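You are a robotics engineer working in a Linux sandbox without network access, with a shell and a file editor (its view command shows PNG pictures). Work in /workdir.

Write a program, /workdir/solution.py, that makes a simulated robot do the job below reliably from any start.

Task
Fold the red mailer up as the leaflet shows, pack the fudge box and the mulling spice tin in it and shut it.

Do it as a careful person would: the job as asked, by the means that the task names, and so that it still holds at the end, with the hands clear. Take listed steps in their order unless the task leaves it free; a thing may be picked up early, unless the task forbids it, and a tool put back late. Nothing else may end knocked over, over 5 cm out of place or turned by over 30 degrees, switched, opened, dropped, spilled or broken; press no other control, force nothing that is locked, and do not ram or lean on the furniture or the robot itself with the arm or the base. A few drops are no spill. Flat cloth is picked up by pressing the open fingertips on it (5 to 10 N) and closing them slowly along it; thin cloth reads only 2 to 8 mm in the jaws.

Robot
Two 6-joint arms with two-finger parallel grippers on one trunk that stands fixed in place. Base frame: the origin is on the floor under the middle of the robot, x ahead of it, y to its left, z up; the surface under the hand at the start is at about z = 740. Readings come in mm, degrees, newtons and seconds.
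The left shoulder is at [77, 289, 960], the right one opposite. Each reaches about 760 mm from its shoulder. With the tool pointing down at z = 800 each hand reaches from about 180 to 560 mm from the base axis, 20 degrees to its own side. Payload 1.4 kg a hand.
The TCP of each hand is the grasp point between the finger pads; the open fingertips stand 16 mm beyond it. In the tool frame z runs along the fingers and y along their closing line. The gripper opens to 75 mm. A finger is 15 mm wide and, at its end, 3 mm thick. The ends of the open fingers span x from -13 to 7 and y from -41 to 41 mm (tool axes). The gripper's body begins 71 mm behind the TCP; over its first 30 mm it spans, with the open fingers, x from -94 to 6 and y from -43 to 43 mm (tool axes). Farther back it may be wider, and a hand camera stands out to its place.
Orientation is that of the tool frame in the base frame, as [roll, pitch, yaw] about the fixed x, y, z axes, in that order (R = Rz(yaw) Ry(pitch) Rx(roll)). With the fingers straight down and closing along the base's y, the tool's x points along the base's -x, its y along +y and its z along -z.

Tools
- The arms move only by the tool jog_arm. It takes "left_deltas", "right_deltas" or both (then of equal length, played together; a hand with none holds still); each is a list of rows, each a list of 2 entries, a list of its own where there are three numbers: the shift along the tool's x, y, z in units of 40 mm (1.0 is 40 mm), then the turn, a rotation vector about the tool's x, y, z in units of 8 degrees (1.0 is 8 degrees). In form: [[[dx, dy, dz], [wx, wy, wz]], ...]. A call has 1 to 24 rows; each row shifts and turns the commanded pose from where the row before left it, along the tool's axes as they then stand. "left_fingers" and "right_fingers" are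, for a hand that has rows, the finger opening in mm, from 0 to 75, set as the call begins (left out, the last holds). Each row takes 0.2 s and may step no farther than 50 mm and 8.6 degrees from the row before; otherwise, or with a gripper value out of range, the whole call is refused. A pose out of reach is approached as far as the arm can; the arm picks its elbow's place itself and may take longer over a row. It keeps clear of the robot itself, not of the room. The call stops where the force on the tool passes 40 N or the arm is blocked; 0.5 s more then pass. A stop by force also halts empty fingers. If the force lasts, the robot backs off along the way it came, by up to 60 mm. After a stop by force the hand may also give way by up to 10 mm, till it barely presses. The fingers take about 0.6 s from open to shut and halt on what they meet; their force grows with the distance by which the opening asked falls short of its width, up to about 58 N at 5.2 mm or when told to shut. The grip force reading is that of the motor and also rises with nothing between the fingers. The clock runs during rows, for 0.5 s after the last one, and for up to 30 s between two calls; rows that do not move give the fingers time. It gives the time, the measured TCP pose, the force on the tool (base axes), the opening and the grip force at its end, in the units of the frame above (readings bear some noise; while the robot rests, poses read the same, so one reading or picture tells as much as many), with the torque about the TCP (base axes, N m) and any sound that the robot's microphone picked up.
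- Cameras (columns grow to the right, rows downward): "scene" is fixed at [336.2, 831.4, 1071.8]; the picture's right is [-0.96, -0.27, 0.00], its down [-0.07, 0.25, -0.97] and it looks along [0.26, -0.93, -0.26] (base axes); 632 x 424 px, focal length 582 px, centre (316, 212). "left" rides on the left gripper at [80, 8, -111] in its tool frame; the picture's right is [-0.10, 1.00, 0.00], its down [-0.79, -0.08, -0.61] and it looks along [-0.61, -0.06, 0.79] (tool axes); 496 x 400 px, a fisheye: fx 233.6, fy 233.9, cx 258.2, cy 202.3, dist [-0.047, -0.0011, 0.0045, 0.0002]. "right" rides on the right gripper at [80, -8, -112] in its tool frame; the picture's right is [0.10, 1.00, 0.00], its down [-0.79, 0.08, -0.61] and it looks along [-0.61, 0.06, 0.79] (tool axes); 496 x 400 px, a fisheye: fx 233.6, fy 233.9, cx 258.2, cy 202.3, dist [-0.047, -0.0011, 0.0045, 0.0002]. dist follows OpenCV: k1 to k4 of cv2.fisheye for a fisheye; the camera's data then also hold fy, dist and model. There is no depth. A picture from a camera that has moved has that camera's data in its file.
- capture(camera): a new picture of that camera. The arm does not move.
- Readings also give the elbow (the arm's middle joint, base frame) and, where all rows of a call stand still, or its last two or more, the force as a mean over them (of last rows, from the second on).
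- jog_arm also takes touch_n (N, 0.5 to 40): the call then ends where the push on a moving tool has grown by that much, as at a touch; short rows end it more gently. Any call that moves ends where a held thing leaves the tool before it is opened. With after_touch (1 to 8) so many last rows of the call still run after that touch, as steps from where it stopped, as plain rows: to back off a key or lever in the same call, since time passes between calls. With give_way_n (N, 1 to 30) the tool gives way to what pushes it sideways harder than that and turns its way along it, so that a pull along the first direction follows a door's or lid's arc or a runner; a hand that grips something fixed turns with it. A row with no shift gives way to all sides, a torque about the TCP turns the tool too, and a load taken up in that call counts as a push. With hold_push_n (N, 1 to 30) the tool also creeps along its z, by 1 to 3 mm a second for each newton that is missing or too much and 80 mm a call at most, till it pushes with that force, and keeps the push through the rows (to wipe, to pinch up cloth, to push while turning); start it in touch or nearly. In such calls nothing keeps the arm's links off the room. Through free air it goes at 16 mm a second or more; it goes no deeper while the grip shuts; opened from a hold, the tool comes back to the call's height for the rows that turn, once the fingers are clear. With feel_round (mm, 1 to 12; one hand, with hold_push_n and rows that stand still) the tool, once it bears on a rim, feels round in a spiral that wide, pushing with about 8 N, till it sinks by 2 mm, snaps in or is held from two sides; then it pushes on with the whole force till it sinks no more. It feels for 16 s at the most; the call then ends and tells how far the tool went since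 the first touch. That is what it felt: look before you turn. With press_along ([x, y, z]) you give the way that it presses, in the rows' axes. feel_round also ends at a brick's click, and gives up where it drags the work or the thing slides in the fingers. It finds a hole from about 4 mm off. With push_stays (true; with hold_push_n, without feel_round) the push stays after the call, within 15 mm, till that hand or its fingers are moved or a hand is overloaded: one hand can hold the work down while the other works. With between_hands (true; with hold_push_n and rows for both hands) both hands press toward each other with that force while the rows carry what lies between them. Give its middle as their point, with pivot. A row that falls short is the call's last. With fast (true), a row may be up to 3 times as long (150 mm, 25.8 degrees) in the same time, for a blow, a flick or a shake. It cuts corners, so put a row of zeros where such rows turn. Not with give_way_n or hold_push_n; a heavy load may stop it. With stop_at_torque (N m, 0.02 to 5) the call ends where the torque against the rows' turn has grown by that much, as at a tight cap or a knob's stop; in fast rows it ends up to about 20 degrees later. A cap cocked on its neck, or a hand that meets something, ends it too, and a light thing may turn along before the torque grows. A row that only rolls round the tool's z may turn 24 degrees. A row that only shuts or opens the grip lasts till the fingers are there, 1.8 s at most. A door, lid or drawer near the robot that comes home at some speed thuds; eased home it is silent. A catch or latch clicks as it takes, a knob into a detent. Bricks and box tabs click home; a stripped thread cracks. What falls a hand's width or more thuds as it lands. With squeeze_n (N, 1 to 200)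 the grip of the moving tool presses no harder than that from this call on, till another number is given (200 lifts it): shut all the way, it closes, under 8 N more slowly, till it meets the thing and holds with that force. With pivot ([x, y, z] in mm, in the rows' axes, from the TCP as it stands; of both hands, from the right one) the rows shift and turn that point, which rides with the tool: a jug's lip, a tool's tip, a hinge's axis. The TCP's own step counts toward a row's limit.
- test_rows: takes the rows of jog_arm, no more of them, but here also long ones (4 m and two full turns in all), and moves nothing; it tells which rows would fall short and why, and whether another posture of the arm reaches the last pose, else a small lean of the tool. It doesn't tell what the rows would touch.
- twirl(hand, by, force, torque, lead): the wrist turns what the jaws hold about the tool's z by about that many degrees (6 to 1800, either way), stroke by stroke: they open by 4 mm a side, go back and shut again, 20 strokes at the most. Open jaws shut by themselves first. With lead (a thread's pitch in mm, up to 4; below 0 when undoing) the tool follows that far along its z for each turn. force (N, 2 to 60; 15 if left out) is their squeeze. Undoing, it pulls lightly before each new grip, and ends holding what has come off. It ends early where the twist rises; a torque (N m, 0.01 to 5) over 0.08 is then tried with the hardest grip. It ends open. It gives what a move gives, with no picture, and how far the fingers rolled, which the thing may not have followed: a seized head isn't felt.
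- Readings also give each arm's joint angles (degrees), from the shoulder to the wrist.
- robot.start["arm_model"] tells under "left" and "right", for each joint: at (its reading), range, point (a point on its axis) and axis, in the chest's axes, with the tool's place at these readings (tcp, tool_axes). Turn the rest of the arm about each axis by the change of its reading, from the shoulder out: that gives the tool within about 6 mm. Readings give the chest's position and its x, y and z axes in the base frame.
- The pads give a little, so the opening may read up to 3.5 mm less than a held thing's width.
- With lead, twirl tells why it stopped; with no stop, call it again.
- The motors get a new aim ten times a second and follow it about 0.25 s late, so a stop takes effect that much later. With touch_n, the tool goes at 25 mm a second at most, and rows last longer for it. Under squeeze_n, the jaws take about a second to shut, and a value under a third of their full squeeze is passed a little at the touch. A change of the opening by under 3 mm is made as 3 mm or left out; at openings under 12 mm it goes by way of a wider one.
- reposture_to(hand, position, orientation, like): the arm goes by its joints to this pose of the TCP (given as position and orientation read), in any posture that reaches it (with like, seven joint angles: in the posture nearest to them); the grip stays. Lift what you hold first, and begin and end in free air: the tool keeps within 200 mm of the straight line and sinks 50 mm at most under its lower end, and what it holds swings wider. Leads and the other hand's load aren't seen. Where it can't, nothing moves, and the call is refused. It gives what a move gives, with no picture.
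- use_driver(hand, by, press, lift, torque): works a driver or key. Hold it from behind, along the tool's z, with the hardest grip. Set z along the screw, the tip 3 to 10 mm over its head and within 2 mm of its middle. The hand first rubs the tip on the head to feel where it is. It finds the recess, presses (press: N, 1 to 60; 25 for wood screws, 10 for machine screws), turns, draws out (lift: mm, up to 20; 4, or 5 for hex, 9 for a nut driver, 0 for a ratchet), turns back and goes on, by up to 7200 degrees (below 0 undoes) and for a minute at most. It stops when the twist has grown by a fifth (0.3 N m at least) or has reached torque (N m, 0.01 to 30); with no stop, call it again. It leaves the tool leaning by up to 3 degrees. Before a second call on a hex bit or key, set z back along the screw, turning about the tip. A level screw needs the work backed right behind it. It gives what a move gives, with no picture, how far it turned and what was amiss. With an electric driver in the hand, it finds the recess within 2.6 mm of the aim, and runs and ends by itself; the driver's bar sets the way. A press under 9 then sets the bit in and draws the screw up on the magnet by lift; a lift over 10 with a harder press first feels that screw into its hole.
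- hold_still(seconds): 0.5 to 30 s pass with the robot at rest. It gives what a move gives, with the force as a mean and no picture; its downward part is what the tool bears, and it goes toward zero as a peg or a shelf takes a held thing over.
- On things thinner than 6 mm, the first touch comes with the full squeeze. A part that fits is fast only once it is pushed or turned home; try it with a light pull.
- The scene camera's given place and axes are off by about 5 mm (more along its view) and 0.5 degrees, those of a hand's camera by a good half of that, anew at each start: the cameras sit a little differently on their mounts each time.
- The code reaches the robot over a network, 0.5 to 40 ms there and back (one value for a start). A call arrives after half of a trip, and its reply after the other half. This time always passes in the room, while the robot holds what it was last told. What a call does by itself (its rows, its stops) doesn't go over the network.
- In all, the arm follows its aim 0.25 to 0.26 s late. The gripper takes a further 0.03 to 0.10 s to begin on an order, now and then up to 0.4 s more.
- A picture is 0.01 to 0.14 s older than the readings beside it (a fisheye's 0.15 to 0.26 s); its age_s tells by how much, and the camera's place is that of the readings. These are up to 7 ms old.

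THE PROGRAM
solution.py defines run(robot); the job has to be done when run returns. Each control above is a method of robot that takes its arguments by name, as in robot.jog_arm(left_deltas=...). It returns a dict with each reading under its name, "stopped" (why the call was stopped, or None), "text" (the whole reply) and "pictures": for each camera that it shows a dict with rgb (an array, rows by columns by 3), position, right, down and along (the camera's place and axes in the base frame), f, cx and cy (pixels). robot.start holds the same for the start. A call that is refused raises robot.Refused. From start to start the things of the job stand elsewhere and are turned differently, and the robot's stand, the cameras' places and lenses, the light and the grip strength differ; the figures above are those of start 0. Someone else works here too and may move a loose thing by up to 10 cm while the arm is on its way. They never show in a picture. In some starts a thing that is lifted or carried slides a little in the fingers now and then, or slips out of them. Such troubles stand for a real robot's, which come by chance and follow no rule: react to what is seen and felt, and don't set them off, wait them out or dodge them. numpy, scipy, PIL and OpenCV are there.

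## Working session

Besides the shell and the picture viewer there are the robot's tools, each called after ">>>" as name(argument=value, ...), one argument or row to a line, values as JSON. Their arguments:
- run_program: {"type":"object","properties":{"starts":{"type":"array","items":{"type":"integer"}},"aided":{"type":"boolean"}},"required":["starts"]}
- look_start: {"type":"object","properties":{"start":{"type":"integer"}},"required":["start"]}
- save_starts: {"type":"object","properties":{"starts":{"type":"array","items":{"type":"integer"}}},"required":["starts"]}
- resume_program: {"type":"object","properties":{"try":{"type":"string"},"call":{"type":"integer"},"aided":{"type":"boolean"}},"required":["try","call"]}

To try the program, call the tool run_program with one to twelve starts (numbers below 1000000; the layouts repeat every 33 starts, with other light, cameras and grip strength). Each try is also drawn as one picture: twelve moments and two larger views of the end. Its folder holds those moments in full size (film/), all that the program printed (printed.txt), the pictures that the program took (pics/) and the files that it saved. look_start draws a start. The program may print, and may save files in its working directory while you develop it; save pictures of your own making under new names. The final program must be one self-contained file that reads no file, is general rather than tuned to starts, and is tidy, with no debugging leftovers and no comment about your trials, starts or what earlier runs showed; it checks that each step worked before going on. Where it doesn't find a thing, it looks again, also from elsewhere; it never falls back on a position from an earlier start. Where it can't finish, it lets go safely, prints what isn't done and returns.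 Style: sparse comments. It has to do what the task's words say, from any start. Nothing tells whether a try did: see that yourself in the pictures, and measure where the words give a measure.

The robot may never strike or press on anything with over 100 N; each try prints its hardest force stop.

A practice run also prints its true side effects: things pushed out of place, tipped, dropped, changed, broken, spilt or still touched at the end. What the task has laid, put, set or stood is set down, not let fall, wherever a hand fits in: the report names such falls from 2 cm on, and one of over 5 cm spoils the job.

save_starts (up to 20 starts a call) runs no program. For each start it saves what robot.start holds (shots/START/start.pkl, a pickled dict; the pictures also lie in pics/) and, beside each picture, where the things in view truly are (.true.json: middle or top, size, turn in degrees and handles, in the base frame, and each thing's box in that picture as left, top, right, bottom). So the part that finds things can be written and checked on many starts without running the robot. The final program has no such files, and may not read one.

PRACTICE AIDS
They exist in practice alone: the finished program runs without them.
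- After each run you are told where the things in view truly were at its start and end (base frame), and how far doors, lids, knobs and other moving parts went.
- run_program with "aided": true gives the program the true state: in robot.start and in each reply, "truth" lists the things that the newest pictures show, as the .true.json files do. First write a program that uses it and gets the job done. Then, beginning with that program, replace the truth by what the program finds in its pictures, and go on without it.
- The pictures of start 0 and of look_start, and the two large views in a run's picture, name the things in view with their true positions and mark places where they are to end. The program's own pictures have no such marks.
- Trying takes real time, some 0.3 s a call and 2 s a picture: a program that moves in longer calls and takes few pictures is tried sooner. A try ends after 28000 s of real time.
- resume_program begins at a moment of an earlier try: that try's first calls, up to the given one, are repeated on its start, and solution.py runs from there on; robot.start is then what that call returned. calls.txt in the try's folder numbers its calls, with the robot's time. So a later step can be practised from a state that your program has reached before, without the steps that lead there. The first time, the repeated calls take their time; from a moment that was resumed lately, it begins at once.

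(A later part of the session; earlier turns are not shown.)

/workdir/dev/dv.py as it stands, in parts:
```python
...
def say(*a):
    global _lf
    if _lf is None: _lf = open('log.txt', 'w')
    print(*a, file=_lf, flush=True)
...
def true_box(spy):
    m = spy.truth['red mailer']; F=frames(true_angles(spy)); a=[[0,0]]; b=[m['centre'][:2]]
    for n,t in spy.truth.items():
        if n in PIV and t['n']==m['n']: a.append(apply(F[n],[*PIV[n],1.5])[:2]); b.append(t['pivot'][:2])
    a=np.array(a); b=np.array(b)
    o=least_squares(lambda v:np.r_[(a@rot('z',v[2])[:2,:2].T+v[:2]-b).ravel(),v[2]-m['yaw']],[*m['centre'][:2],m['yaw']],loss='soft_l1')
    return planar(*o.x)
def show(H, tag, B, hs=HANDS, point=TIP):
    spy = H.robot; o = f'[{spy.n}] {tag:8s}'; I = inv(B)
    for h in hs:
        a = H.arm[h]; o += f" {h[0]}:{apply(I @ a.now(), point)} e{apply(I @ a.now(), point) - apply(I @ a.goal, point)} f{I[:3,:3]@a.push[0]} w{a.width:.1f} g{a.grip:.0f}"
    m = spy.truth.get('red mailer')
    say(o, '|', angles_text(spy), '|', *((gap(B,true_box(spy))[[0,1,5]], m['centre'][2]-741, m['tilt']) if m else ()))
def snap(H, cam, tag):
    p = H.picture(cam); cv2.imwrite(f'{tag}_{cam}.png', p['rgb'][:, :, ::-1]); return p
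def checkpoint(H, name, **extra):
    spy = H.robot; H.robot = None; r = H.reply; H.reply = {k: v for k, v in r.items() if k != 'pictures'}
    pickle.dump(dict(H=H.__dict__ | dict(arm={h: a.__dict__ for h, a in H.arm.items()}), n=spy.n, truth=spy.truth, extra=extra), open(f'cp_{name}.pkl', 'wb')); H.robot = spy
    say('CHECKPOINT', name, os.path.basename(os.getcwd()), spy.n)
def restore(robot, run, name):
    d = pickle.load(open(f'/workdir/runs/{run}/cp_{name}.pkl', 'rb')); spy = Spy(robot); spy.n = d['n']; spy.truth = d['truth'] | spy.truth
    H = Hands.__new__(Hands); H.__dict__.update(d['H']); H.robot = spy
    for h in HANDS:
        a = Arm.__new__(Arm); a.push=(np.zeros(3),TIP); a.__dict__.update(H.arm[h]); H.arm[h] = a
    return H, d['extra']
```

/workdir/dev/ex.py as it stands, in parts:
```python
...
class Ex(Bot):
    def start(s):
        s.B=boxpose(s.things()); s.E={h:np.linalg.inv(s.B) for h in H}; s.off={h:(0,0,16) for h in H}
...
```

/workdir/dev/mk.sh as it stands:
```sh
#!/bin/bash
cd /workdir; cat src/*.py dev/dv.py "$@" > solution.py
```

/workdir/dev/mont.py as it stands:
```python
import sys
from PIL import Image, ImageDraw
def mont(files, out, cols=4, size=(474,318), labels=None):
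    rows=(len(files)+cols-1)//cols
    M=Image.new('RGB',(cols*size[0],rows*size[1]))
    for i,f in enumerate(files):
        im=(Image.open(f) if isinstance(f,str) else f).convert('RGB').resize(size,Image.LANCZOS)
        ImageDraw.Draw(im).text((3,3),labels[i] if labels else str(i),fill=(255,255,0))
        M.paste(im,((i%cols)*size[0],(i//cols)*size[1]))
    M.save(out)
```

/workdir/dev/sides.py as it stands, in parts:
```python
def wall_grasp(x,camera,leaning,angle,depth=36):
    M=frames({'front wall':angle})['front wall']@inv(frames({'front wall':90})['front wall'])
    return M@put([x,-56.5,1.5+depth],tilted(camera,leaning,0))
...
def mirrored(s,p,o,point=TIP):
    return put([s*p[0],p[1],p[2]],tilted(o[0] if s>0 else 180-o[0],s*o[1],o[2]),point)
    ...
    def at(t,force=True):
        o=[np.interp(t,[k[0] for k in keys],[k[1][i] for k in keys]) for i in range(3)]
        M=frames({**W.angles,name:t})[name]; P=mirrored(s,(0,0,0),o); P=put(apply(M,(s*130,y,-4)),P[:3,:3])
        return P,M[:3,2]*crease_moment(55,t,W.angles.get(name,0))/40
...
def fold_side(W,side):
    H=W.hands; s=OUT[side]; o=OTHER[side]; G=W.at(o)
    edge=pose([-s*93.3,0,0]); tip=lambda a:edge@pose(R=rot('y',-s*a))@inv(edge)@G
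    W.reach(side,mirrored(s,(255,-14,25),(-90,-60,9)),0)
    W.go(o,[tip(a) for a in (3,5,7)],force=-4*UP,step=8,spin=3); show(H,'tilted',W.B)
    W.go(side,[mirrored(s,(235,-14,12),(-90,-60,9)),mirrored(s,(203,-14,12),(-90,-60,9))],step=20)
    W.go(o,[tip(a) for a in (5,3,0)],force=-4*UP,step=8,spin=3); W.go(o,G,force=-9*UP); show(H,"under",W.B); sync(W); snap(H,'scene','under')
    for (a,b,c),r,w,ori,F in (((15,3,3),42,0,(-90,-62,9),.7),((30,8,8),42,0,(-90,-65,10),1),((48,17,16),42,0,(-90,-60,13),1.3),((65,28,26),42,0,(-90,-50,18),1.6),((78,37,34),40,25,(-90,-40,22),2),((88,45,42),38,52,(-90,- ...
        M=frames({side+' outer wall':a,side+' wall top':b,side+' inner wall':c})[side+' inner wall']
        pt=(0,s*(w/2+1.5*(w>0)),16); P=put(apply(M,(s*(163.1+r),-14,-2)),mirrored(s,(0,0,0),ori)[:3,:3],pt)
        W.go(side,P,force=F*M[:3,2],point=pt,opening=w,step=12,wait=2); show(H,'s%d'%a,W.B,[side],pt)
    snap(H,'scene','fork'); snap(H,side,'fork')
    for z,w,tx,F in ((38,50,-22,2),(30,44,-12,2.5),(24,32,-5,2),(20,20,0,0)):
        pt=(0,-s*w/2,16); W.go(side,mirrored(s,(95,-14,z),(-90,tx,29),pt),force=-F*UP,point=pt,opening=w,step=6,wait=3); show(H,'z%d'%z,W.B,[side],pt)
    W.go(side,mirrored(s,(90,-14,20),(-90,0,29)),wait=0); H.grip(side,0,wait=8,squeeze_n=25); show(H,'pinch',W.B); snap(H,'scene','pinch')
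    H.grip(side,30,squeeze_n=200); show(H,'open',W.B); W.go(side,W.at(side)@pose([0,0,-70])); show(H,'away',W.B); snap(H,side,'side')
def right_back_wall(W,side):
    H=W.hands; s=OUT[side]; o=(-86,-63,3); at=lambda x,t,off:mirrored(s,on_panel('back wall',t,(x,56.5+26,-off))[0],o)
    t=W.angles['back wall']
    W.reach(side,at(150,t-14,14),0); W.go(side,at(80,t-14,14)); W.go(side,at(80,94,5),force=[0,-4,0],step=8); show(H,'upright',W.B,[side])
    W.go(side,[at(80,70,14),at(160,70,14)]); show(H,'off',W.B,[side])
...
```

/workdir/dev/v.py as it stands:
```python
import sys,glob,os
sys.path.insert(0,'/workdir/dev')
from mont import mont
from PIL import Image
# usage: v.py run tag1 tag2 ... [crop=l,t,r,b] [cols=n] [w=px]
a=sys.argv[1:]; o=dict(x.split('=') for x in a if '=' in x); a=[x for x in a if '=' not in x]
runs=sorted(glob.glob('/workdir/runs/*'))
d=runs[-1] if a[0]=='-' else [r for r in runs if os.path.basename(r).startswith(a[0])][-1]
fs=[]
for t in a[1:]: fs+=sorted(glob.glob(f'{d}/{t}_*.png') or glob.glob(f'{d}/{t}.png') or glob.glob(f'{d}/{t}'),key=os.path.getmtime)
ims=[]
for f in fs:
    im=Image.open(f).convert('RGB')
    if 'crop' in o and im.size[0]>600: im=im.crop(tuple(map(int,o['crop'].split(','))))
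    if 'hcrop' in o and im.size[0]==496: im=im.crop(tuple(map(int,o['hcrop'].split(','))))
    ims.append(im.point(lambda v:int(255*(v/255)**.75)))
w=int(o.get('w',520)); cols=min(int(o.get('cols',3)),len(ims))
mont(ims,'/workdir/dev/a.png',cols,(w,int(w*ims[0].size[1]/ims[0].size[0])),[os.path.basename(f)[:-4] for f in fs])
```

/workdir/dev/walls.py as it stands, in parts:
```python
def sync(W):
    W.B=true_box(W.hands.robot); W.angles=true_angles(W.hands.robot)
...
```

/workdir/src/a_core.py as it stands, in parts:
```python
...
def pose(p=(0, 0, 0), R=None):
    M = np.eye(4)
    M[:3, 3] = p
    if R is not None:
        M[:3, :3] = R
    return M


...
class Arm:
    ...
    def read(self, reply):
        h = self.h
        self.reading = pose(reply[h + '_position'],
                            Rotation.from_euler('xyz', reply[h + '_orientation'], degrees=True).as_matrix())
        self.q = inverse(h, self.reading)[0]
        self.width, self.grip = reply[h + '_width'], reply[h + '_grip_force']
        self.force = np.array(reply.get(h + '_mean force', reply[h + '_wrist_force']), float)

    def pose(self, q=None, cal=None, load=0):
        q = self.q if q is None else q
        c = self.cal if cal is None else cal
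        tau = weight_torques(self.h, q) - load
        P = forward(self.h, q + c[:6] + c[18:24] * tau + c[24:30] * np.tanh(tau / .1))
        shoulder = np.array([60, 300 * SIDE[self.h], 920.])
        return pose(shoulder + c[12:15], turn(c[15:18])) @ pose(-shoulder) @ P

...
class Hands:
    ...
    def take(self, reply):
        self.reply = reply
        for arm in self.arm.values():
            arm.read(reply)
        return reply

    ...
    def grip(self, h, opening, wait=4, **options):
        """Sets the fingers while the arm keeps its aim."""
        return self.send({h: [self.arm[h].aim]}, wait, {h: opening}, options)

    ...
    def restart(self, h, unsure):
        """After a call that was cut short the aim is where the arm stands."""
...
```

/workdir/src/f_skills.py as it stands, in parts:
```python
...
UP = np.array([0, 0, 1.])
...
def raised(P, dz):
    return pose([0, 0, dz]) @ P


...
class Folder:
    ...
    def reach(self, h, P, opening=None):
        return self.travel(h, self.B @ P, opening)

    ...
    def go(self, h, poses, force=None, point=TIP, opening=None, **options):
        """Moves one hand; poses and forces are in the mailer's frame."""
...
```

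```bash
cd /workdir; for r in 033 034 035; do echo $r; grep -E "\] (s[0-9]|z[0-9]|pinch|open|away|upright|off)" runs/${r}_start2/log.txt | sed -E 's/ l:\[[^]]*\] e\[[^]]*\] f\[[^]]*\] w[0-9.]+ g[0-9]+//; s/lbe=[0-9?-]+ //; s/lfe=[0-9?-]+ //' | cut -c1-190; done
```

```text
033
034
[199] s15      r:[201.   -9.4  31. ] e[-0.1  0.6 -0.7] f[-0.3 -0.   0.7] w0.0 g44 | B=64 F=87 li=1 lo=1 lt=1 L=-1? rbe=86 rfe=94 ri=5 ro=11 rt=6 | [-9.   1.3  1.2] 1.0 0
[200] s30      r:[184.7  -8.9  63.8] e[-0.2  1.1 -1.1] f[-0.7 -0.   0.7] w0.0 g45 | B=64 F=87 li=1 lo=1 lt=1 L=-1? rbe=86 rfe=94 ri=9 ro=23 rt=10 | [-9.   1.3  1.2] 1.0 0
[201] s48      r:[147.1 -10.   95.7] e[-1.2 -0.   0.3] f[-1.3  0.   0.2] w0.0 g45 | B=64 F=87 li=1? lo=1 lt=1 L=-1? rbe=86 rfe=94 ri=8 ro=50 rt=8 | [-9.   1.3  1.2] 1.0 0
[202] s65      r:[102.1 -10.9 102.5] e[-0.2 -0.9 -1.3] f[-1.4  0.  -0.8] w0.0 g44 | B=64 F=87 li=1? lo=1 lt=1 L=-1? rbe=86 rfe=94 ri=6 ro=77 rt=6 | [-8.9  1.3  1.2] 1.0 0
[203] s78      r:[78.9 -9.3 88.2] e[ 7.9  0.7 -4.7] f[-1.  -0.  -1.7] w24.8 g0 | B=64 F=87 li=1? lo=1 lt=1 L=-1? rbe=91 rfe=94 ri=7 ro=90 rt=11 | [-9.   1.2  1.2] 1.0 0
[204] s88      r:[ 58.1 -10.3  76.2] e[ 4.8 -0.3 -0.1] f[-0.2 -0.  -2.5] w51.8 g0 | B=64 F=87 li=1? lo=1 lt=1 L=-1? rbe=100 rfe=96 ri=12 ro=91 rt=66 | [-9.   1.3  1.2] 0.0 0
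[207] z38      r:[93.8 -2.6 47.8] e[-1.2  7.4  9.8] f[ 0.  0. -2.] w48.9 g0 | B=64 F=87 li=1? lo=1 lt=1 L=-1? rbe=100 rfe=109 ri=44 ro=91 rt=56 | [-9.   1.3  1.2] 0.0 0
[208] z30      r:[85.4 -0.9 40.6] e[-9.6  9.1 10.6] f[ 0.   0.  -2.5] w44.0 g1 | B=64 F=87 li=1? lo=1 lt=1 L=-1? rbe=95 rfe=99 ri=80 ro=91 rt=42 | [-9.   1.3  1.2] 0.0 0
[209] z24      r:[85.2  0.1 42.7] e[0. 0. 0.] f[0. 0. 0.] w32.9 g6 | B=64 F=87 li=1? lo=1 lt=1 L=-1? rbe=89 rfe=94 ri=104 ro=89 rt=32 | [-8.9  2.1  1.3] 1.0 0
[210] z20      r:[81.7 -0.3 41.6] e[-13.3   9.7  21.6] f[0. 0. 0.] w25.7 g51 | B=64 F=87 li=1? lo=1 lt=1 L=-1? rbe=90 rfe=94 ri=113 ro=90 rt=31 | [-9.2  2.2  1.3] 0.0 0
[212] pinch    r:[73.9  0.6 42.5] e[-16.1  10.6  22.5] f[0. 0. 0.] w26.7 g28 | B=64 F=87 li=1? lo=1 lt=1 L=-1? rbe=90 rfe=94 ri=110 ro=90 rt=32 | [-9.3  2.2  1.3] 0.0 0
[214] open     r:[71.5  4.5 40.6] e[-18.5  14.5  20.6] f[0. 0. 0.] w32.1 g23 | B=64 F=87 li=1? lo=1 lt=1 L=-1? rbe=89 rfe=94 ri=110 ro=89 rt=29 | [-9.3  2.5  1.4] 0.0 0
[215] away     r:[ 77.9 -32.5  99.7] e[0. 0. 0.] f[0. 0. 0.] w29.7 g0 | B=65 F=86 li=1? lo=2 lt=1 L=-1? rbe=86 rfe=94 ri=68 ro=63 rt=31 | [-0.4 -0.7 -0.3] 9.0 4
035
[196] upright  r:[80.2 60.8 27. ] e[ 0.2 -0.4 -0.9] f[ 0. -4.  0.] w0.0 g44 | B=92 F=87 lo=1 L=-1 rbe=86 rfe=94 ri=1 ro=1 rt=1 | [ 0.8 -2.8 -0.9] 3.0 3
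[197] off      r:[161.6  80.6  20.1] e[ 1.6  0.6 -0.6] f[0. 0. 0.] w0.0 g45 | B=82 F=84 L=-1? rbe=86 rfe=94 ri=1 rt=1 | [ 0.8 -1.7 -0.9] 1.0 0
[204] s15      r:[203.4 -11.7  31. ] e[ 2.3 -1.7 -0.7] f[-0.3  0.   0.7] w0.0 g44 | B=80 F=87 lt=1 L=-1 rbe=86 rfe=94 ri=6 ro=11 rt=7 | [0. 0. 0.] 1.0 0
[205] s30      r:[185.5  -8.9  63.6] e[ 0.6  1.1 -1.4] f[-0.7 -0.   0.7] w0.0 g44 | B=80 F=87 lt=1 L=-1? rbe=86 rfe=94 ri=8 ro=27 rt=9 | [-0.1  0.   0. ] 1.0 0
[206] s48      r:[147.6  -9.5  94.3] e[-0.7  0.5 -1.1] f[-1.3 -0.   0.2] w0.0 g44 | B=80 F=87 lt=1 L=-1? rbe=86 rfe=94 ri=7 ro=54 rt=8 | [-0.1 -0.  -0. ] 1.0 0
[207] s65      r:[101.6 -10.6 101.1] e[-0.7 -0.6 -2.7] f[-1.4 -0.  -0.8] w0.0 g44 | B=80 F=87 lt=1 L=-1? rbe=88 rfe=94 ri=5 ro=82 rt=6 | [-0.  0.  0.] 1.0 0
[208] s78      r:[ 78.1 -10.5  90.4] e[ 7.  -0.5 -2.4] f[-1.   0.  -1.7] w24.8 g0 | B=80 F=87 lt=1 L=-1 rbe=91 rfe=94 ri=12 ro=90 rt=25 | [ 0.  -0.1 -0. ] 0.0 0
[209] s88      r:[ 60.7 -11.2  74.3] e[ 7.4 -1.2 -1.9] f[-0.2  0.  -2.5] w51.8 g0 | B=80 F=87 lt=1 L=-1 rbe=91 rfe=94 ri=35 ro=90 rt=54 | [ 0. -0.  0.] 0.0 0
[212] z38      r:[93.9 -7.7 41.8] e[-1.1  2.3  3.8] f[ 0.  0. -2.] w48.9 g1 | B=81 F=87 lt=1 L=-1 rbe=94 rfe=94 ri=34 ro=90 rt=72 | [0.  0.1 0. ] 0.0 0
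[213] z30      r:[93.7 -8.5 33.4] e[-1.3  1.5  3.4] f[ 0.   0.  -2.5] w44.0 g1 | B=82 F=87 lt=1 L=-1 rbe=95 rfe=94 ri=52 ro=90 rt=77 | [-0.  0.  0.] 0.0 0
[214] z24      r:[93.6 -8.8 28.5] e[-1.4  1.2  4.5] f[ 0.  0. -2.] w32.1 g1 | B=82 F=87 lt=1 L=-1? rbe=92 rfe=94 ri=74 ro=90 rt=75 | [-0.  -0.1  0. ] 0.0 0
[215] z20      r:[94.3 -8.3 26.7] e[-0.7  1.7  6.7] f[0. 0. 0.] w18.9 g2 | B=82 F=87 lt=1 L=-1? rbe=90 rfe=91 ri=92 ro=89 rt=75 | [ 0.  -0.1  0. ] 0.0 0
[217] pinch    r:[90.1 -7.5 24.4] e[0.1 2.5 4.4] f[0. 0. 0.] w8.6 g35 | B=82 F=87 lt=1 L=-1? rbe=90 rfe=90 ri=111 ro=90 rt=69 | [-0.   0.1  0.1] 0.0 0
[219] open     r:[87.2 -7.8 22.4] e[-2.8  2.2  2.4] f[0. 0. 0.] w29.7 g0 | B=82 F=87 lt=1 L=-1? rbe=89 rfe=90 ri=98 ro=89 rt=66 | [0.2 0.1 0.1] 1.0 0
[220] away     r:[ 90.  -37.6  87.5] e[1.8 0.1 1.8] f[0. 0. 0.] w29.7 g0 | B=81 F=87 lt=1 L=-1? rbe=86 rfe=90 ri=61 ro=51 rt=42 | [0.3 0.1 0. ] 1.0 0
```

```bash
cd /workdir; cat dev/e12.py; python3 - <<'E'
s=open('/workdir/dev/sides.py').read()
a=s.index("    W.go(side,mirrored(s,(90,-14,20),(-90,0,29)),wait=0)")
b=s.index("def right_back_wall")
s=s[:a]+s[b:]
open('/workdir/dev/sides.py','w').write(s)
E
cat > dev/e15.py <<'E'
def run(robot):
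    H,x=restore(robot,'032_start2','rears'); spy=H.robot; W=Folder(H,true_box(spy)); sync(W)
    W.go('left',wall_grasp(*W.held,87),force=-6*UP)
    right_back_wall(W,'right'); sync(W)
    checkpoint(H,'upright',B=W.B)
    fold_side(W,'right'); sync(W)
    checkpoint(H,'forked',B=W.B)
    side='right'; s=1
    W.go(side,mirrored(s,(90,-14,18),(-90,0,29)),wait=0); H.grip(side,0,wait=8,squeeze_n=8); show(H,'pinch',W.B)
    for F in (6,12,18,24):
        W.go(side,mirrored(s,(90,-14,18),(-90,0,29)),force=-F*UP,wait=3); show(H,'down%d'%F,W.B,[side])
    H.grip(side,0,wait=8,squeeze_n=25); show(H,'pinch',W.B)
    W.go(side,W.at(side),force=0*UP); H.grip(side,30,squeeze_n=200); show(H,'open',W.B)
E
dev/mk.sh dev/flat.py dev/walls.py dev/sides.py dev/e15.py
```

```text
def run(robot):
    H,x=restore(robot,'032_start2','rears'); spy=H.robot; W=Folder(H,true_box(spy)); sync(W); W.held=(-40,180,35)
    H.grip('left',0,squeeze_n=50)
    right_back_wall(W,'right'); sync(W)
    fold_side(W,'right'); sync(W)
    checkpoint(H,'rside',B=W.B)
```

>>> resume_program(
  try="032_start2",
  call=192,
  aided=true,
)

```text
start 2: the program crashed; ended at 309 s after 0 calls; force stops 0; side effects: gift box front is still touched; picture: runs/038_start2/film.png
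truly, at the start (base frame, mm): red mailer middle [394.0, 55.0, 741.0], turned -88.0 degrees; fudge box middle [485.0, 322.0, 749.0], turned 28.0 degrees; red mailer inside top [398.0, 55.0, 743.0], turned -88.0 degrees; mulling spice tin middle [320.0, -296.0, 749.0], turned -126.0 degrees; red mailer right front ear middle [312.0, -63.0, 741.0], turned to -0.0 degrees (shut 90.0, open 0.0); red mailer right inner wall middle [402.0, -139.0, 741.0], turned to 0.0 degrees (shut 90.0, open 0.0); red mailer right wall top middle [401.0, -105.0, 741.0], turned to 0.0 degrees (shut 90.0, open 0.0); red mailer right outer wall middle [399.0, -70.0, 741.0], turned to -0.0 degrees (shut 90.0, open 0.0); red mailer front wall middle [306.0, 51.0, 741.0], turned to 0.0 degrees (shut 90.0, open 0.0); red mailer right back ear middle [485.0, -56.0, 741.0], turned to 0.0 degrees (shut 90.0, open 0.0); red mailer back wall middle [482.0, 59.0, 741.0], turned to -0.0 degrees (shut 90.0, open 0.0); red mailer right lid wing middle [573.0, -43.0, 741.0], turned to 0.0 degrees (shut 90.0, open 0.0); red mailer left front ear middle [303.0, 166.0, 741.0], turned to -0.0 degrees (shut 90.0, open 0.0); red mailer left outer wall middle [389.0, 180.0, 741.0], turned to -0.0 degrees (shut 90.0, open 0.0); red mailer lid middle [568.0, 62.0, 741.0], turned to -0.0 degrees (shut 90.0, open 0.0); red mailer left inner wall middle [386.0, 249.0, 741.0], turned to 0.0 degrees (shut 90.0, open 0.0)
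truly, at the end (base frame, mm): red mailer middle [434.0, 1.0, 742.0], turned -89.0 degrees; fudge box middle [399.0, 430.0, 749.0], turned 1.0 degrees; red mailer inside top [438.0, 1.0, 743.0], turned -89.0 degrees; mulling spice tin middle [404.0, -431.0, 749.0], turned -179.0 degrees; red mailer front wall middle [374.0, 0.0, 773.0], turned to 83.8 degrees (shut 90.0, open 0.0); red mailer left front ear middle [372.0, 115.0, 771.0], turned to -0.7 degrees (shut 90.0, open 0.0); red mailer right front ear middle [400.0, -88.0, 774.0], turned to 93.7 degrees (shut 90.0, open 0.0); red mailer left outer wall middle [432.0, 126.0, 742.0], turned to 0.5 degrees (shut 90.0, open 0.0); red mailer right back ear middle [483.0, -90.0, 780.0], turned to 85.7 degrees (shut 90.0, open 0.0); red mailer right outer wall middle [435.0, -124.0, 742.0], turned to 0.4 degrees (shut 90.0, open 0.0); red mailer left wall top middle [431.0, 161.0, 742.0], turned to -0.1 degrees (shut 90.0, open 0.0); red mailer back wall middle [504.0, 2.0, 770.0], turned to 63.2 degrees (shut 90.0, open 0.0); red mailer right wall top middle [436.0, -159.0, 742.0], turned to 0.9 degrees (shut 90.0, open 0.0); red mailer left back ear middle [504.0, 117.0, 768.0], turned to -4.0 degrees (shut 90.0, open 0.0); red mailer right lid wing middle [546.0, -103.0, 847.0], turned to 0.0 degrees (shut 90.0, open 0.0); red mailer lid middle [544.0, 3.0, 846.0], turned to -1.0 degrees (shut 90.0, open 0.0)
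truly, parts that move: red mailer right front ear turns from 90 (shut) to 0 (open) degrees: -0 at the start, -0 to 93.7 on the way, 93.7 at the end; red mailer right inner wall turns from 90 (shut) to 0 (open) degrees: 0 at the start, 0 to 0 on the way, 0 at the end; red mailer right wall top turns from 90 (shut) to 0 (open) degrees: 0 at the start, 0 to 0.9 on the way, 0.9 at the end; red mailer right outer wall turns from 90 (shut) to 0 (open) degrees: -0 at the start, -0 to 0.4 on the way, 0.4 at the end; red mailer front wall turns from 90 (shut) to 0 (open) degrees: 0 at the start, 0 to 83.8 on the way, 83.8 at the end; red mailer right back ear turns from 90 (shut) to 0 (open) degrees: 0 at the start, 0 to 85.7 on the way, 85.7 at the end; red mailer back wall turns from 90 (shut) to 0 (open) degrees: -0 at the start, -0 to 63.2 on the way, 63.2 at the end; red mailer right lid wing turns from 90 (shut) to 0 (open) degrees: 0 at the start, 0 to 0 on the way, 0 at the end
Traceback (most recent call last):
  File "solution.py", line 986, in run
    W.go('left',wall_grasp(*W.held,87),force=-6*UP)
                            ^^^^^^
AttributeError: 'Folder' object has no attribute 'held'. Did you mean: 'hold'?
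```

```bash
cd /workdir; cat > dev/lg.sh <<'E'
#!/bin/bash
# compact log: lg.sh [run] [tail n]
cd /workdir; d=$(ls -d runs/${1:-}* | tail -1); echo $d; tail -${2:-200} $d/log.txt | sed -E 's/ +/ /g; s/\[ /[/g; s/\. /.0 /g; s/ f\[0.0 0.0 0.\]//g; s/ (l|r)(i|o|t|w)=-?1\??\b\??//g; s/ L=-1\??//' ; tail -15 $d/printed.txt
E
chmod +x dev/lg.sh; dev/lg.sh '' 16
```

```text
runs/038_start2
Traceback (most recent call last):
  File "solution.py", line 986, in run
    W.go('left',wall_grasp(*W.held,87),force=-6*UP)
                            ^^^^^^
AttributeError: 'Folder' object has no attribute 'held'. Did you mean: 'hold'?tail: cannot open 'runs/038_start2/log.txt' for reading: No such file or directory
```

```bash
cd /workdir; sed -i "s/W=Folder(H,true_box(spy)); sync(W)$/W=Folder(H,true_box(spy)); sync(W); W.held=(-40,180,35); H.grip('left',0,squeeze_n=50)/" dev/e15.py; dev/mk.sh dev/flat.py dev/walls.py dev/sides.py dev/e15.py
```

```text
(no output)
```

>>> resume_program(
  try="032_start2",
  call=192,
  aided=true,
)

```text
start 2: the program ran to its end; ended at 358 s after 33 calls; force stops 0; side effects: gift box is still touched; gift box front is still touched; picture: runs/039_start2/film.png
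truly, at the start (base frame, mm): red mailer middle [394.0, 55.0, 741.0], turned -88.0 degrees; fudge box middle [485.0, 322.0, 749.0], turned 28.0 degrees; red mailer inside top [398.0, 55.0, 743.0], turned -88.0 degrees; mulling spice tin middle [320.0, -296.0, 749.0], turned -126.0 degrees; red mailer right front ear middle [312.0, -63.0, 741.0], turned to -0.0 degrees (shut 90.0, open 0.0); red mailer right inner wall middle [402.0, -139.0, 741.0], turned to 0.0 degrees (shut 90.0, open 0.0); red mailer right wall top middle [401.0, -105.0, 741.0], turned to 0.0 degrees (shut 90.0, open 0.0); red mailer right outer wall middle [399.0, -70.0, 741.0], turned to -0.0 degrees (shut 90.0, open 0.0); red mailer front wall middle [306.0, 51.0, 741.0], turned to 0.0 degrees (shut 90.0, open 0.0); red mailer right back ear middle [485.0, -56.0, 741.0], turned to 0.0 degrees (shut 90.0, open 0.0); red mailer back wall middle [482.0, 59.0, 741.0], turned to -0.0 degrees (shut 90.0, open 0.0); red mailer right lid wing middle [573.0, -43.0, 741.0], turned to 0.0 degrees (shut 90.0, open 0.0); red mailer left front ear middle [303.0, 166.0, 741.0], turned to -0.0 degrees (shut 90.0, open 0.0); red mailer left outer wall middle [389.0, 180.0, 741.0], turned to -0.0 degrees (shut 90.0, open 0.0); red mailer lid middle [568.0, 62.0, 741.0], turned to -0.0 degrees (shut 90.0, open 0.0); red mailer left inner wall middle [386.0, 249.0, 741.0], turned to 0.0 degrees (shut 90.0, open 0.0)
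truly, at the end (base frame, mm): red mailer middle [430.0, 9.0, 742.0], turned -89.0 degrees; fudge box middle [399.0, 430.0, 749.0], turned 1.0 degrees; red mailer inside top [434.0, 10.0, 743.0], turned -89.0 degrees; mulling spice tin middle [404.0, -431.0, 749.0], turned -179.0 degrees; red mailer right front ear middle [398.0, -81.0, 772.0], turned to 89.5 degrees (shut 90.0, open 0.0); red mailer right outer wall middle [431.0, -84.0, 773.0], turned to 89.9 degrees (shut 90.0, open 0.0); red mailer right inner wall middle [431.0, -77.0, 776.0], turned to 109.2 degrees (shut 90.0, open 0.0); red mailer front wall middle [372.0, 9.0, 773.0], turned to 88.2 degrees (shut 90.0, open 0.0); red mailer right wall top middle [431.0, -81.0, 806.0], turned to 69.7 degrees (shut 90.0, open 0.0); red mailer right back ear middle [466.0, -80.0, 775.0], turned to 89.5 degrees (shut 90.0, open 0.0); red mailer left front ear middle [370.0, 124.0, 772.0], turned to -0.5 degrees (shut 90.0, open 0.0); red mailer left outer wall middle [428.0, 134.0, 742.0], turned to 0.7 degrees (shut 90.0, open 0.0); red mailer back wall middle [490.0, 10.0, 773.0], turned to 82.5 degrees (shut 90.0, open 0.0); red mailer left wall top middle [427.0, 169.0, 742.0], turned to 1.3 degrees (shut 90.0, open 0.0); red mailer right lid wing middle [504.0, -95.0, 859.0], turned to 0.0 degrees (shut 90.0, open 0.0); red mailer left back ear middle [490.0, 125.0, 771.0], turned to -4.0 degrees (shut 90.0, open 0.0)
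truly, parts that move: red mailer right front ear turns from 90 (shut) to 0 (open) degrees: -0 at the start, -0 to 94 on the way, 89.5 at the end; red mailer right inner wall turns from 90 (shut) to 0 (open) degrees: 0 at the start, 0 to 110.2 on the way, 109.2 at the end; red mailer right wall top turns from 90 (shut) to 0 (open) degrees: 0 at the start, 0 to 83.8 on the way, 69.7 at the end; red mailer right outer wall turns from 90 (shut) to 0 (open) degrees: -0 at the start, -0 to 90.5 on the way, 89.9 at the end; red mailer front wall turns from 90 (shut) to 0 (open) degrees: 0 at the start, 0 to 92.4 on the way, 88.2 at the end; red mailer right back ear turns from 90 (shut) to 0 (open) degrees: 0 at the start, 0 to 93.7 on the way, 89.5 at the end; red mailer back wall turns from 90 (shut) to 0 (open) degrees: -0 at the start, -0 to 89 on the way, 82.5 at the end; red mailer right lid wing turns from 90 (shut) to 0 (open) degrees: 0 at the start, 0 to 0 on the way, 0 at the end
```

```bash
cd /workdir; dev/lg.sh '' 16
```

```text
runs/039_start2
[208] s65 r:[101.7 -16.4 103.0 ] e[-0.6 -2.4 -0.8] f[-1.4 -0.0 -0.8] w0.0 g45 | B=81 F=88 lbe=-4 rbe=88 rfe=94 ri=5 ro=82 rt=6 | [0.1 0.1 0.1] 0.0 0
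[209] s78 r:[75.9 -15.1 91.9] e[4.9 -1.1 -1.0 ] f[-1.0 -0.0 -1.7] w24.8 g0 | B=81 F=88 lbe=-4? rbe=91 rfe=94 ri=12 ro=90 rt=26 | [0.0 0.1 0.1] 0.0 0
[210] s88 r:[58.9 -15.8 73.5] e[5.5 -1.8 -2.8] f[-0.2 0.0 -2.5] w51.8 g0 | B=81 F=88 lbe=-4 rbe=91 rfe=94 ri=31 ro=90 rt=59 | [0.0 0.0 0.] 0.0 0
[213] z38 r:[94.0 -10.6 41.5] e[-1.0 3.4 3.5] f[0.0 0.0 -2.] w48.9 g1 | B=82 F=88 lbe=-4? rbe=93 rfe=94 ri=34 ro=90 rt=73 | [0.1 0.1 0.1] 0.0 0
[214] z30 r:[93.5 -11.4 32.7] e[-1.5 2.6 2.7] f[0.0 0.0 -2.5] w44.0 g1 | B=82 F=88 lbe=-4? rbe=94 rfe=94 ri=51 ro=90 rt=79 | [0.0 0.1 0.1] 0.0 0
[215] z24 r:[94.5 -12.2 26.7] e[-0.5 1.8 2.7] f[0.0 0.0 -2.] w32.7 g0 | B=83 F=88 lbe=-4 rbe=89 rfe=91 ri=68 ro=88 rt=82 | [0.0 0.1 0.1] 0.0 0
[216] z20 r:[94.3 -12.4 25.1] e[-0.7 1.6 5.1] w20.0 g1 | B=83 F=88 lbe=-4 rbe=89 rfe=90 ri=83 ro=89 rt=84 | [0.0 0.1 0.1] 0.0 0
CHECKPOINT forked 039_start2 216
[218] pinch l:[-35.3 -56.9 39.8] e[-5.4 -1.7 0.3] f[0.0 0.0 -9.] w2.4 g58 r:[86.3 -10.6 23.1] e[-3.7 3.4 5.1] w18.1 g11 | B=83 F=88 lbe=-4 rbe=90 rfe=90 ri=90 ro=90 rt=78 | [0.0 0.1 0.0 ] 0.0 0
[219] down6 r:[86.6 -10.3 23.8] e[-3.4 3.7 5.8] f[0.0 0.0 -6.] w18.1 g11 | B=83 F=88 lbe=-4 rbe=90 rfe=90 ri=90 ro=90 rt=78 | [-0.0 0.1 0.0 ] 0.0 0
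[220] down12 r:[85.8 -9.7 24.3] e[-4.2 4.3 6.3] f[0.0 0.0 -12.] w17.8 g10 | B=83 F=88 lbe=-4 rbe=90 rfe=90 ri=90 ro=90 rt=78 | [-0.0 0.1 0.0 ] 0.0 0
[221] down18 r:[87.4 -12.1 11.8] e[-2.6 1.9 -6.2] f[0.0 0.0 -18.] w17.6 g8 | B=83 F=88 lbe=-4 rbe=89 rfe=90 ri=98 ro=89 rt=74 | [0.0 0.0 0.] 0.0 0
 ! 222 ['stopped in row 4 (right hand): the arm was blocked; the commanded pose is now the measured one']
[222] down24 r:[87.6 -12.2 6.7] e[0.0 0.0 0.] w12.7 g2 | B=82 F=88 lbe=-4 rbe=90 rfe=90 ri=107 ro=90 rt=70 | [-0.8 2.5 0.5] 1.0 0
[223] pinch l:[-34.8 -54.8 42.2] e[-4.9 0.4 2.7] f[0.0 0.0 -9.] w2.4 g58 r:[88.4 -14.2 6.3] e[0.8 -2.0 -0.5] w8.6 g34 | B=82 F=88 lbe=-4 rbe=90 rfe=90 ri=110 ro=90 rt=70 | [-0.8 1.4 0.2] 1.0 0
[225] open l:[-34.8 -54.9 42.2] e[-4.9 0.3 2.7] f[0.0 0.0 -9.] w2.4 g58 r:[96.0 -15.1 6.0 ] e[7.7 -0.9 -0.3] w29.4 g0 | B=82 F=88 lbe=-4 rbe=90 rfe=90 ri=109 ro=90 rt=70 | [-0.8 1.4 0.2] 1.0 0
```

```bash
cd /workdir; tail -5 runs/039_start2/calls.txt | cut -c1-200; cat > dev/e16.py <<'E'
def run(robot):
    H,x=restore(robot,'039_start2','forked'); spy=H.robot; W=Folder(H,true_box(spy)); sync(W); side='right'
    H.take(robot.start); H.restart('right',True)
    W.go(side,raised(W.at(side),10),force=0*UP,opening=50); show(H,'open',W.B)
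    W.go(side,W.at(side)@pose([0,0,-80])); show(H,'away',W.B); snap(H,'right','a')
    W.reach(side,mirrored(1,(60,-10,90),(-90,25,10))); snap(H,'right','b'); show(H,'away',W.B)
    W.reach(side,mirrored(1,(90,-10,90),(180,0,10))); snap(H,'right','c'); show(H,'away',W.B)
    checkpoint(H,'half',B=W.B)
E
dev/mk.sh dev/flat.py dev/walls.py dev/sides.py dev/e16.py
```

```text
221 351.1 s jog_arm
222 353.5 s jog_arm
223 355.8 s jog_arm
224 356.7 s jog_arm
225 358.4 s jog_arm
```

>>> resume_program(
  try="039_start2",
  call=225,
  aided=true,
)

```text
start 2: the program ran to its end; ended at 369 s after 9 calls; force stops 0; side effects: gift box front is still touched; picture: runs/040_start2/film.png
truly, at the start (base frame, mm): red mailer middle [394.0, 55.0, 741.0], turned -88.0 degrees; fudge box middle [485.0, 322.0, 749.0], turned 28.0 degrees; red mailer inside top [398.0, 55.0, 743.0], turned -88.0 degrees; mulling spice tin middle [320.0, -296.0, 749.0], turned -126.0 degrees; red mailer right front ear middle [312.0, -63.0, 741.0], turned to -0.0 degrees (shut 90.0, open 0.0); red mailer right inner wall middle [402.0, -139.0, 741.0], turned to 0.0 degrees (shut 90.0, open 0.0); red mailer right wall top middle [401.0, -105.0, 741.0], turned to 0.0 degrees (shut 90.0, open 0.0); red mailer right outer wall middle [399.0, -70.0, 741.0], turned to -0.0 degrees (shut 90.0, open 0.0); red mailer front wall middle [306.0, 51.0, 741.0], turned to 0.0 degrees (shut 90.0, open 0.0); red mailer right back ear middle [485.0, -56.0, 741.0], turned to 0.0 degrees (shut 90.0, open 0.0); red mailer back wall middle [482.0, 59.0, 741.0], turned to -0.0 degrees (shut 90.0, open 0.0); red mailer right lid wing middle [573.0, -43.0, 741.0], turned to 0.0 degrees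 (shut 90.0, open 0.0); red mailer left front ear middle [303.0, 166.0, 741.0], turned to -0.0 degrees (shut 90.0, open 0.0); red mailer left outer wall middle [389.0, 180.0, 741.0], turned to -0.0 degrees (shut 90.0, open 0.0); red mailer lid middle [568.0, 62.0, 741.0], turned to -0.0 degrees (shut 90.0, open 0.0); red mailer left inner wall middle [386.0, 249.0, 741.0], turned to 0.0 degrees (shut 90.0, open 0.0)
truly, at the end (base frame, mm): red mailer middle [429.0, 9.0, 741.0], turned -89.0 degrees; fudge box middle [399.0, 430.0, 749.0], turned 1.0 degrees; red mailer inside top [433.0, 9.0, 743.0], turned -89.0 degrees; mulling spice tin middle [404.0, -431.0, 749.0], turned -179.0 degrees; red mailer right wall top middle [431.0, -81.0, 806.0], turned to 69.7 degrees (shut 90.0, open 0.0); red mailer front wall middle [372.0, 8.0, 773.0], turned to 88.2 degrees (shut 90.0, open 0.0); red mailer right inner wall middle [431.0, -77.0, 776.0], turned to 109.2 degrees (shut 90.0, open 0.0); red mailer right outer wall middle [431.0, -84.0, 773.0], turned to 89.9 degrees (shut 90.0, open 0.0); red mailer right front ear middle [398.0, -81.0, 772.0], turned to 89.5 degrees (shut 90.0, open 0.0); red mailer left front ear middle [370.0, 123.0, 772.0], turned to -0.5 degrees (shut 90.0, open 0.0); red mailer right back ear middle [466.0, -80.0, 775.0], turned to 89.5 degrees (shut 90.0, open 0.0); red mailer right lid wing middle [504.0, -95.0, 859.0], turned to 0.0 degrees (shut 90.0, open 0.0); red mailer left outer wall middle [428.0, 134.0, 742.0], turned to 0.7 degrees (shut 90.0, open 0.0); red mailer lid middle [502.0, 10.0, 858.0], turned to -0.9 degrees (shut 90.0, open 0.0); red mailer back wall middle [490.0, 10.0, 773.0], turned to 82.5 degrees (shut 90.0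, open 0.0); red mailer left wall top middle [427.0, 169.0, 742.0], turned to 1.3 degrees (shut 90.0, open 0.0)
truly, parts that move: red mailer right front ear turns from 90 (shut) to 0 (open) degrees: -0 at the start, -0 to 94 on the way, 89.5 at the end; red mailer right inner wall turns from 90 (shut) to 0 (open) degrees: 0 at the start, 0 to 110.2 on the way, 109.2 at the end; red mailer right wall top turns from 90 (shut) to 0 (open) degrees: 0 at the start, 0 to 83.8 on the way, 69.7 at the end; red mailer right outer wall turns from 90 (shut) to 0 (open) degrees: -0 at the start, -0 to 90.5 on the way, 89.9 at the end; red mailer front wall turns from 90 (shut) to 0 (open) degrees: 0 at the start, 0 to 92.4 on the way, 88.2 at the end; red mailer right back ear turns from 90 (shut) to 0 (open) degrees: 0 at the start, 0 to 93.7 on the way, 89.5 at the end; red mailer back wall turns from 90 (shut) to 0 (open) degrees: -0 at the start, -0 to 89 on the way, 82.5 at the end; red mailer right lid wing turns from 90 (shut) to 0 (open) degrees: 0 at the start, 0 to 0 on the way, 0 at the end
```

```bash
cd /workdir; dev/lg.sh '' 16; python3 dev/v.py - a b c cols=3 w=620
```

```text
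runs/040_start2
[218] open l:[-34.3 -56.2 42.0 ] e[-5.0 0.4 2.6] f[0.0 0.0 -9.] w2.4 g58 r:[100.2 -15.9 16.6] e[2.2 -0.1 0.1] w49.7 g0 | B=82 F=88 lbe=-4 rbe=90 rfe=90 ri=109 ro=90 rt=70 | [0.0 -0.1 0.1] 1.0 0
[219] away l:[-34.3 -56.3 42.0 ] e[-5.0 0.3 2.5] f[0.0 0.0 -9.] w2.4 g58 r:[99.9 -53.9 87.1] e[1.8 0.3 0.3] w49.7 g0 | B=82 F=88 lbe=-4 rbe=90 rfe=90 ri=109 ro=90 rt=70 | [0.1 -0.2 0.1] 1.0 0
 ! 221 ['right hand out of reach, approached as far as the arm can: row 8 (row 8: the arm would meet the other arm; short by 6.0 mm and 3.0 degrees)']
[222] away l:[-34.2 -56.3 42.0 ] e[-4.9 0.2 2.6] f[0.0 0.0 -9.] w2.4 g57 r:[74.2 -29.6 86.7] e[0.0 0.0 0.] w49.7 g0 | B=82 F=88 lbe=-4? rbe=90 rfe=90 ri=109 ro=90 rt=70 | [0.1 -0.2 0.1] 1.0 0
[224] away l:[-34.1 -56.4 42.0 ] e[-4.8 0.1 2.5] f[0.0 0.0 -9.] w2.4 g58 r:[89.1 -10.0 85.7] e[-0.9 -0.0 -4.3] w49.7 g0 | B=82 F=88 lbe=-4? rbe=90 rfe=90 ri=109 ro=90 rt=70 | [0.4 -0.2 0.2] 0.0 0
CHECKPOINT half 040_start2 224
```

View /workdir/dev/a.png

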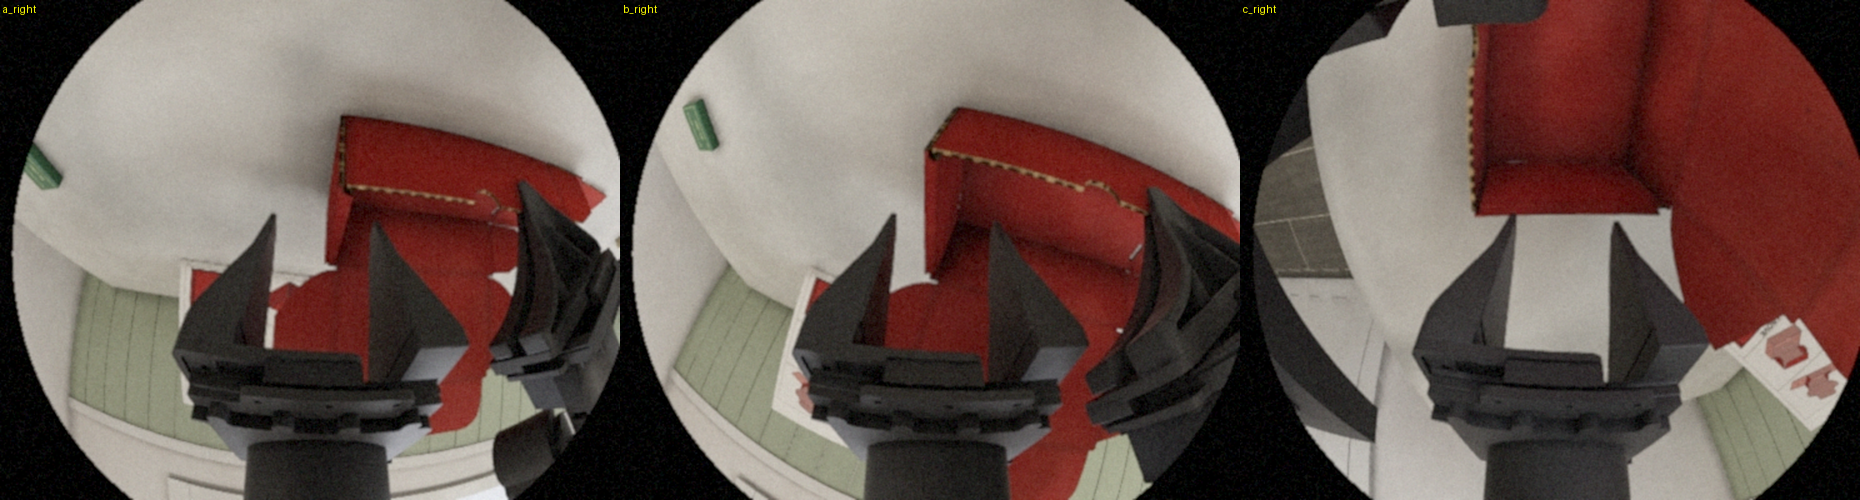

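```bash
cd /workdir; cat > dev/e17.py <<'E'
def run(robot):
    H,x=restore(robot,'040_start2','half'); spy=H.robot; W=Folder(H,true_box(spy)); sync(W); side='right'
    say(robot.start['text']); say([k for k in robot.start])
    W.go('left',W.at('left'),force=0*UP)
    P=mirrored(1,(88,10,68),(-90,-15,15))
    W.reach(side,raised(P,20),0); W.go(side,P)
    for F in (4,8,12,18,26):
        W.go(side,P,force=-F*UP,wait=3); show(H,'down%d'%F,W.B,[side]); say(H.reply.get('sound'),H.reply.get('sounds'))
    say(H.reply['text'])
    W.go(side,raised(P,30)); show(H,'off',W.B)
    checkpoint(H,'pressed',B=W.B)
E
dev/mk.sh dev/flat.py dev/walls.py dev/sides.py dev/e17.py
```

```text
(no output)
```

>>> resume_program(
  try="040_start2",
  call=234,
  aided=true,
)

```text
refused: call: 1 to 233 in that try
```

```bash
cd /workdir; dev/lg.sh '' 70 | cut -c1-260
```

```text
runs/040_start2
[218] open l:[-34.3 -56.2 42.0 ] e[-5.0 0.4 2.6] f[0.0 0.0 -9.] w2.4 g58 r:[100.2 -15.9 16.6] e[2.2 -0.1 0.1] w49.7 g0 | B=82 F=88 lbe=-4 rbe=90 rfe=90 ri=109 ro=90 rt=70 | [0.0 -0.1 0.1] 1.0 0
[219] away l:[-34.3 -56.3 42.0 ] e[-5.0 0.3 2.5] f[0.0 0.0 -9.] w2.4 g58 r:[99.9 -53.9 87.1] e[1.8 0.3 0.3] w49.7 g0 | B=82 F=88 lbe=-4 rbe=90 rfe=90 ri=109 ro=90 rt=70 | [0.1 -0.2 0.1] 1.0 0
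 ! 221 ['right hand out of reach, approached as far as the arm can: row 8 (row 8: the arm would meet the other arm; short by 6.0 mm and 3.0 degrees)']
[222] away l:[-34.2 -56.3 42.0 ] e[-4.9 0.2 2.6] f[0.0 0.0 -9.] w2.4 g57 r:[74.2 -29.6 86.7] e[0.0 0.0 0.] w49.7 g0 | B=82 F=88 lbe=-4? rbe=90 rfe=90 ri=109 ro=90 rt=70 | [0.1 -0.2 0.1] 1.0 0
[224] away l:[-34.1 -56.4 42.0 ] e[-4.8 0.1 2.5] f[0.0 0.0 -9.] w2.4 g58 r:[89.1 -10.0 85.7] e[-0.9 -0.0 -4.3] w49.7 g0 | B=82 F=88 lbe=-4? rbe=90 rfe=90 ri=109 ro=90 rt=70 | [0.4 -0.2 0.2] 0.0 0
CHECKPOINT half 040_start2 224
```

>>> resume_program(
  try="040_start2",
  call=233,
  aided=true,
)

```text
start 2: the program ran to its end; ended at 382 s after 9 calls; force stops 0; side effects: gift box front is still touched; picture: runs/041_start2/film.png
truly, at the start (base frame, mm): red mailer middle [394.0, 55.0, 741.0], turned -88.0 degrees; fudge box middle [485.0, 322.0, 749.0], turned 28.0 degrees; red mailer inside top [398.0, 55.0, 743.0], turned -88.0 degrees; mulling spice tin middle [320.0, -296.0, 749.0], turned -126.0 degrees; red mailer right front ear middle [312.0, -63.0, 741.0], turned to -0.0 degrees (shut 90.0, open 0.0); red mailer right inner wall middle [402.0, -139.0, 741.0], turned to 0.0 degrees (shut 90.0, open 0.0); red mailer right wall top middle [401.0, -105.0, 741.0], turned to 0.0 degrees (shut 90.0, open 0.0); red mailer right outer wall middle [399.0, -70.0, 741.0], turned to -0.0 degrees (shut 90.0, open 0.0); red mailer front wall middle [306.0, 51.0, 741.0], turned to 0.0 degrees (shut 90.0, open 0.0); red mailer right back ear middle [485.0, -56.0, 741.0], turned to 0.0 degrees (shut 90.0, open 0.0); red mailer back wall middle [482.0, 59.0, 741.0], turned to -0.0 degrees (shut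 90.0, open 0.0); red mailer right lid wing middle [573.0, -43.0, 741.0], turned to 0.0 degrees (shut 90.0, open 0.0); red mailer left front ear middle [303.0, 166.0, 741.0], turned to -0.0 degrees (shut 90.0, open 0.0); red mailer left outer wall middle [389.0, 180.0, 741.0], turned to -0.0 degrees (shut 90.0, open 0.0); red mailer lid middle [568.0, 62.0, 741.0], turned to -0.0 degrees (shut 90.0, open 0.0); red mailer left inner wall middle [386.0, 249.0, 741.0], turned to 0.0 degrees (shut 90.0, open 0.0)
truly, at the end (base frame, mm): red mailer middle [435.0, -8.0, 761.0], turned -92.0 degrees; fudge box middle [399.0, 430.0, 749.0], turned 1.0 degrees; red mailer inside top [439.0, -9.0, 762.0], turned -92.0 degrees; mulling spice tin middle [404.0, -431.0, 749.0], turned -179.0 degrees; red mailer right wall top middle [436.0, -104.0, 817.0], turned to 77.6 degrees (shut 90.0, open 0.0); red mailer front wall middle [377.0, -9.0, 795.0], turned to 82.9 degrees (shut 90.0, open 0.0); red mailer right inner wall middle [434.0, -97.0, 787.0], turned to 101.6 degrees (shut 90.0, open 0.0); red mailer right outer wall middle [434.0, -104.0, 785.0], turned to 89.6 degrees (shut 90.0, open 0.0); red mailer left front ear middle [381.0, 105.0, 803.0], turned to -0.5 degrees (shut 90.0, open 0.0); red mailer right front ear middle [399.0, -100.0, 788.0], turned to 89.6 degrees (shut 90.0, open 0.0); red mailer right back ear middle [469.0, -102.0, 784.0], turned to 89.7 degrees (shut 90.0, open 0.0); red mailer right lid wing middle [511.0, -125.0, 865.0], turned to -1.1 degrees (shut 90.0, open 0.0); red mailer lid middle [514.0, -20.0, 873.0], turned to -1.3 degrees (shut 90.0, open 0.0); red mailer left outer wall middle [440.0, 116.0, 771.0], turned to 0.7 degrees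 (shut 90.0, open 0.0); red mailer back wall middle [497.0, -13.0, 789.0], turned to 82.7 degrees (shut 90.0, open 0.0); red mailer left wall top middle [441.0, 151.0, 775.0], turned to 1.2 degrees (shut 90.0, open 0.0)
truly, parts that move: red mailer right front ear turns from 90 (shut) to 0 (open) degrees: -0 at the start, -0 to 89.6 on the way, 89.6 at the end; red mailer right inner wall turns from 90 (shut) to 0 (open) degrees: 0 at the start, 0 to 109.2 on the way, 101.6 at the end; red mailer right wall top turns from 90 (shut) to 0 (open) degrees: 0 at the start, 0 to 78.5 on the way, 77.6 at the end; red mailer right outer wall turns from 90 (shut) to 0 (open) degrees: -0 at the start, -0 to 90 on the way, 89.6 at the end; red mailer front wall turns from 90 (shut) to 0 (open) degrees: 0 at the start, 0 to 88.2 on the way, 82.9 at the end; red mailer right back ear turns from 90 (shut) to 0 (open) degrees: 0 at the start, 0 to 89.7 on the way, 89.7 at the end; red mailer back wall turns from 90 (shut) to 0 (open) degrees: -0 at the start, -0 to 82.7 on the way, 82.7 at the end; red mailer right lid wing turns from 90 (shut) to 0 (open) degrees: 0 at the start, -1.1 to 0 on the way, -1.1 at the end
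```

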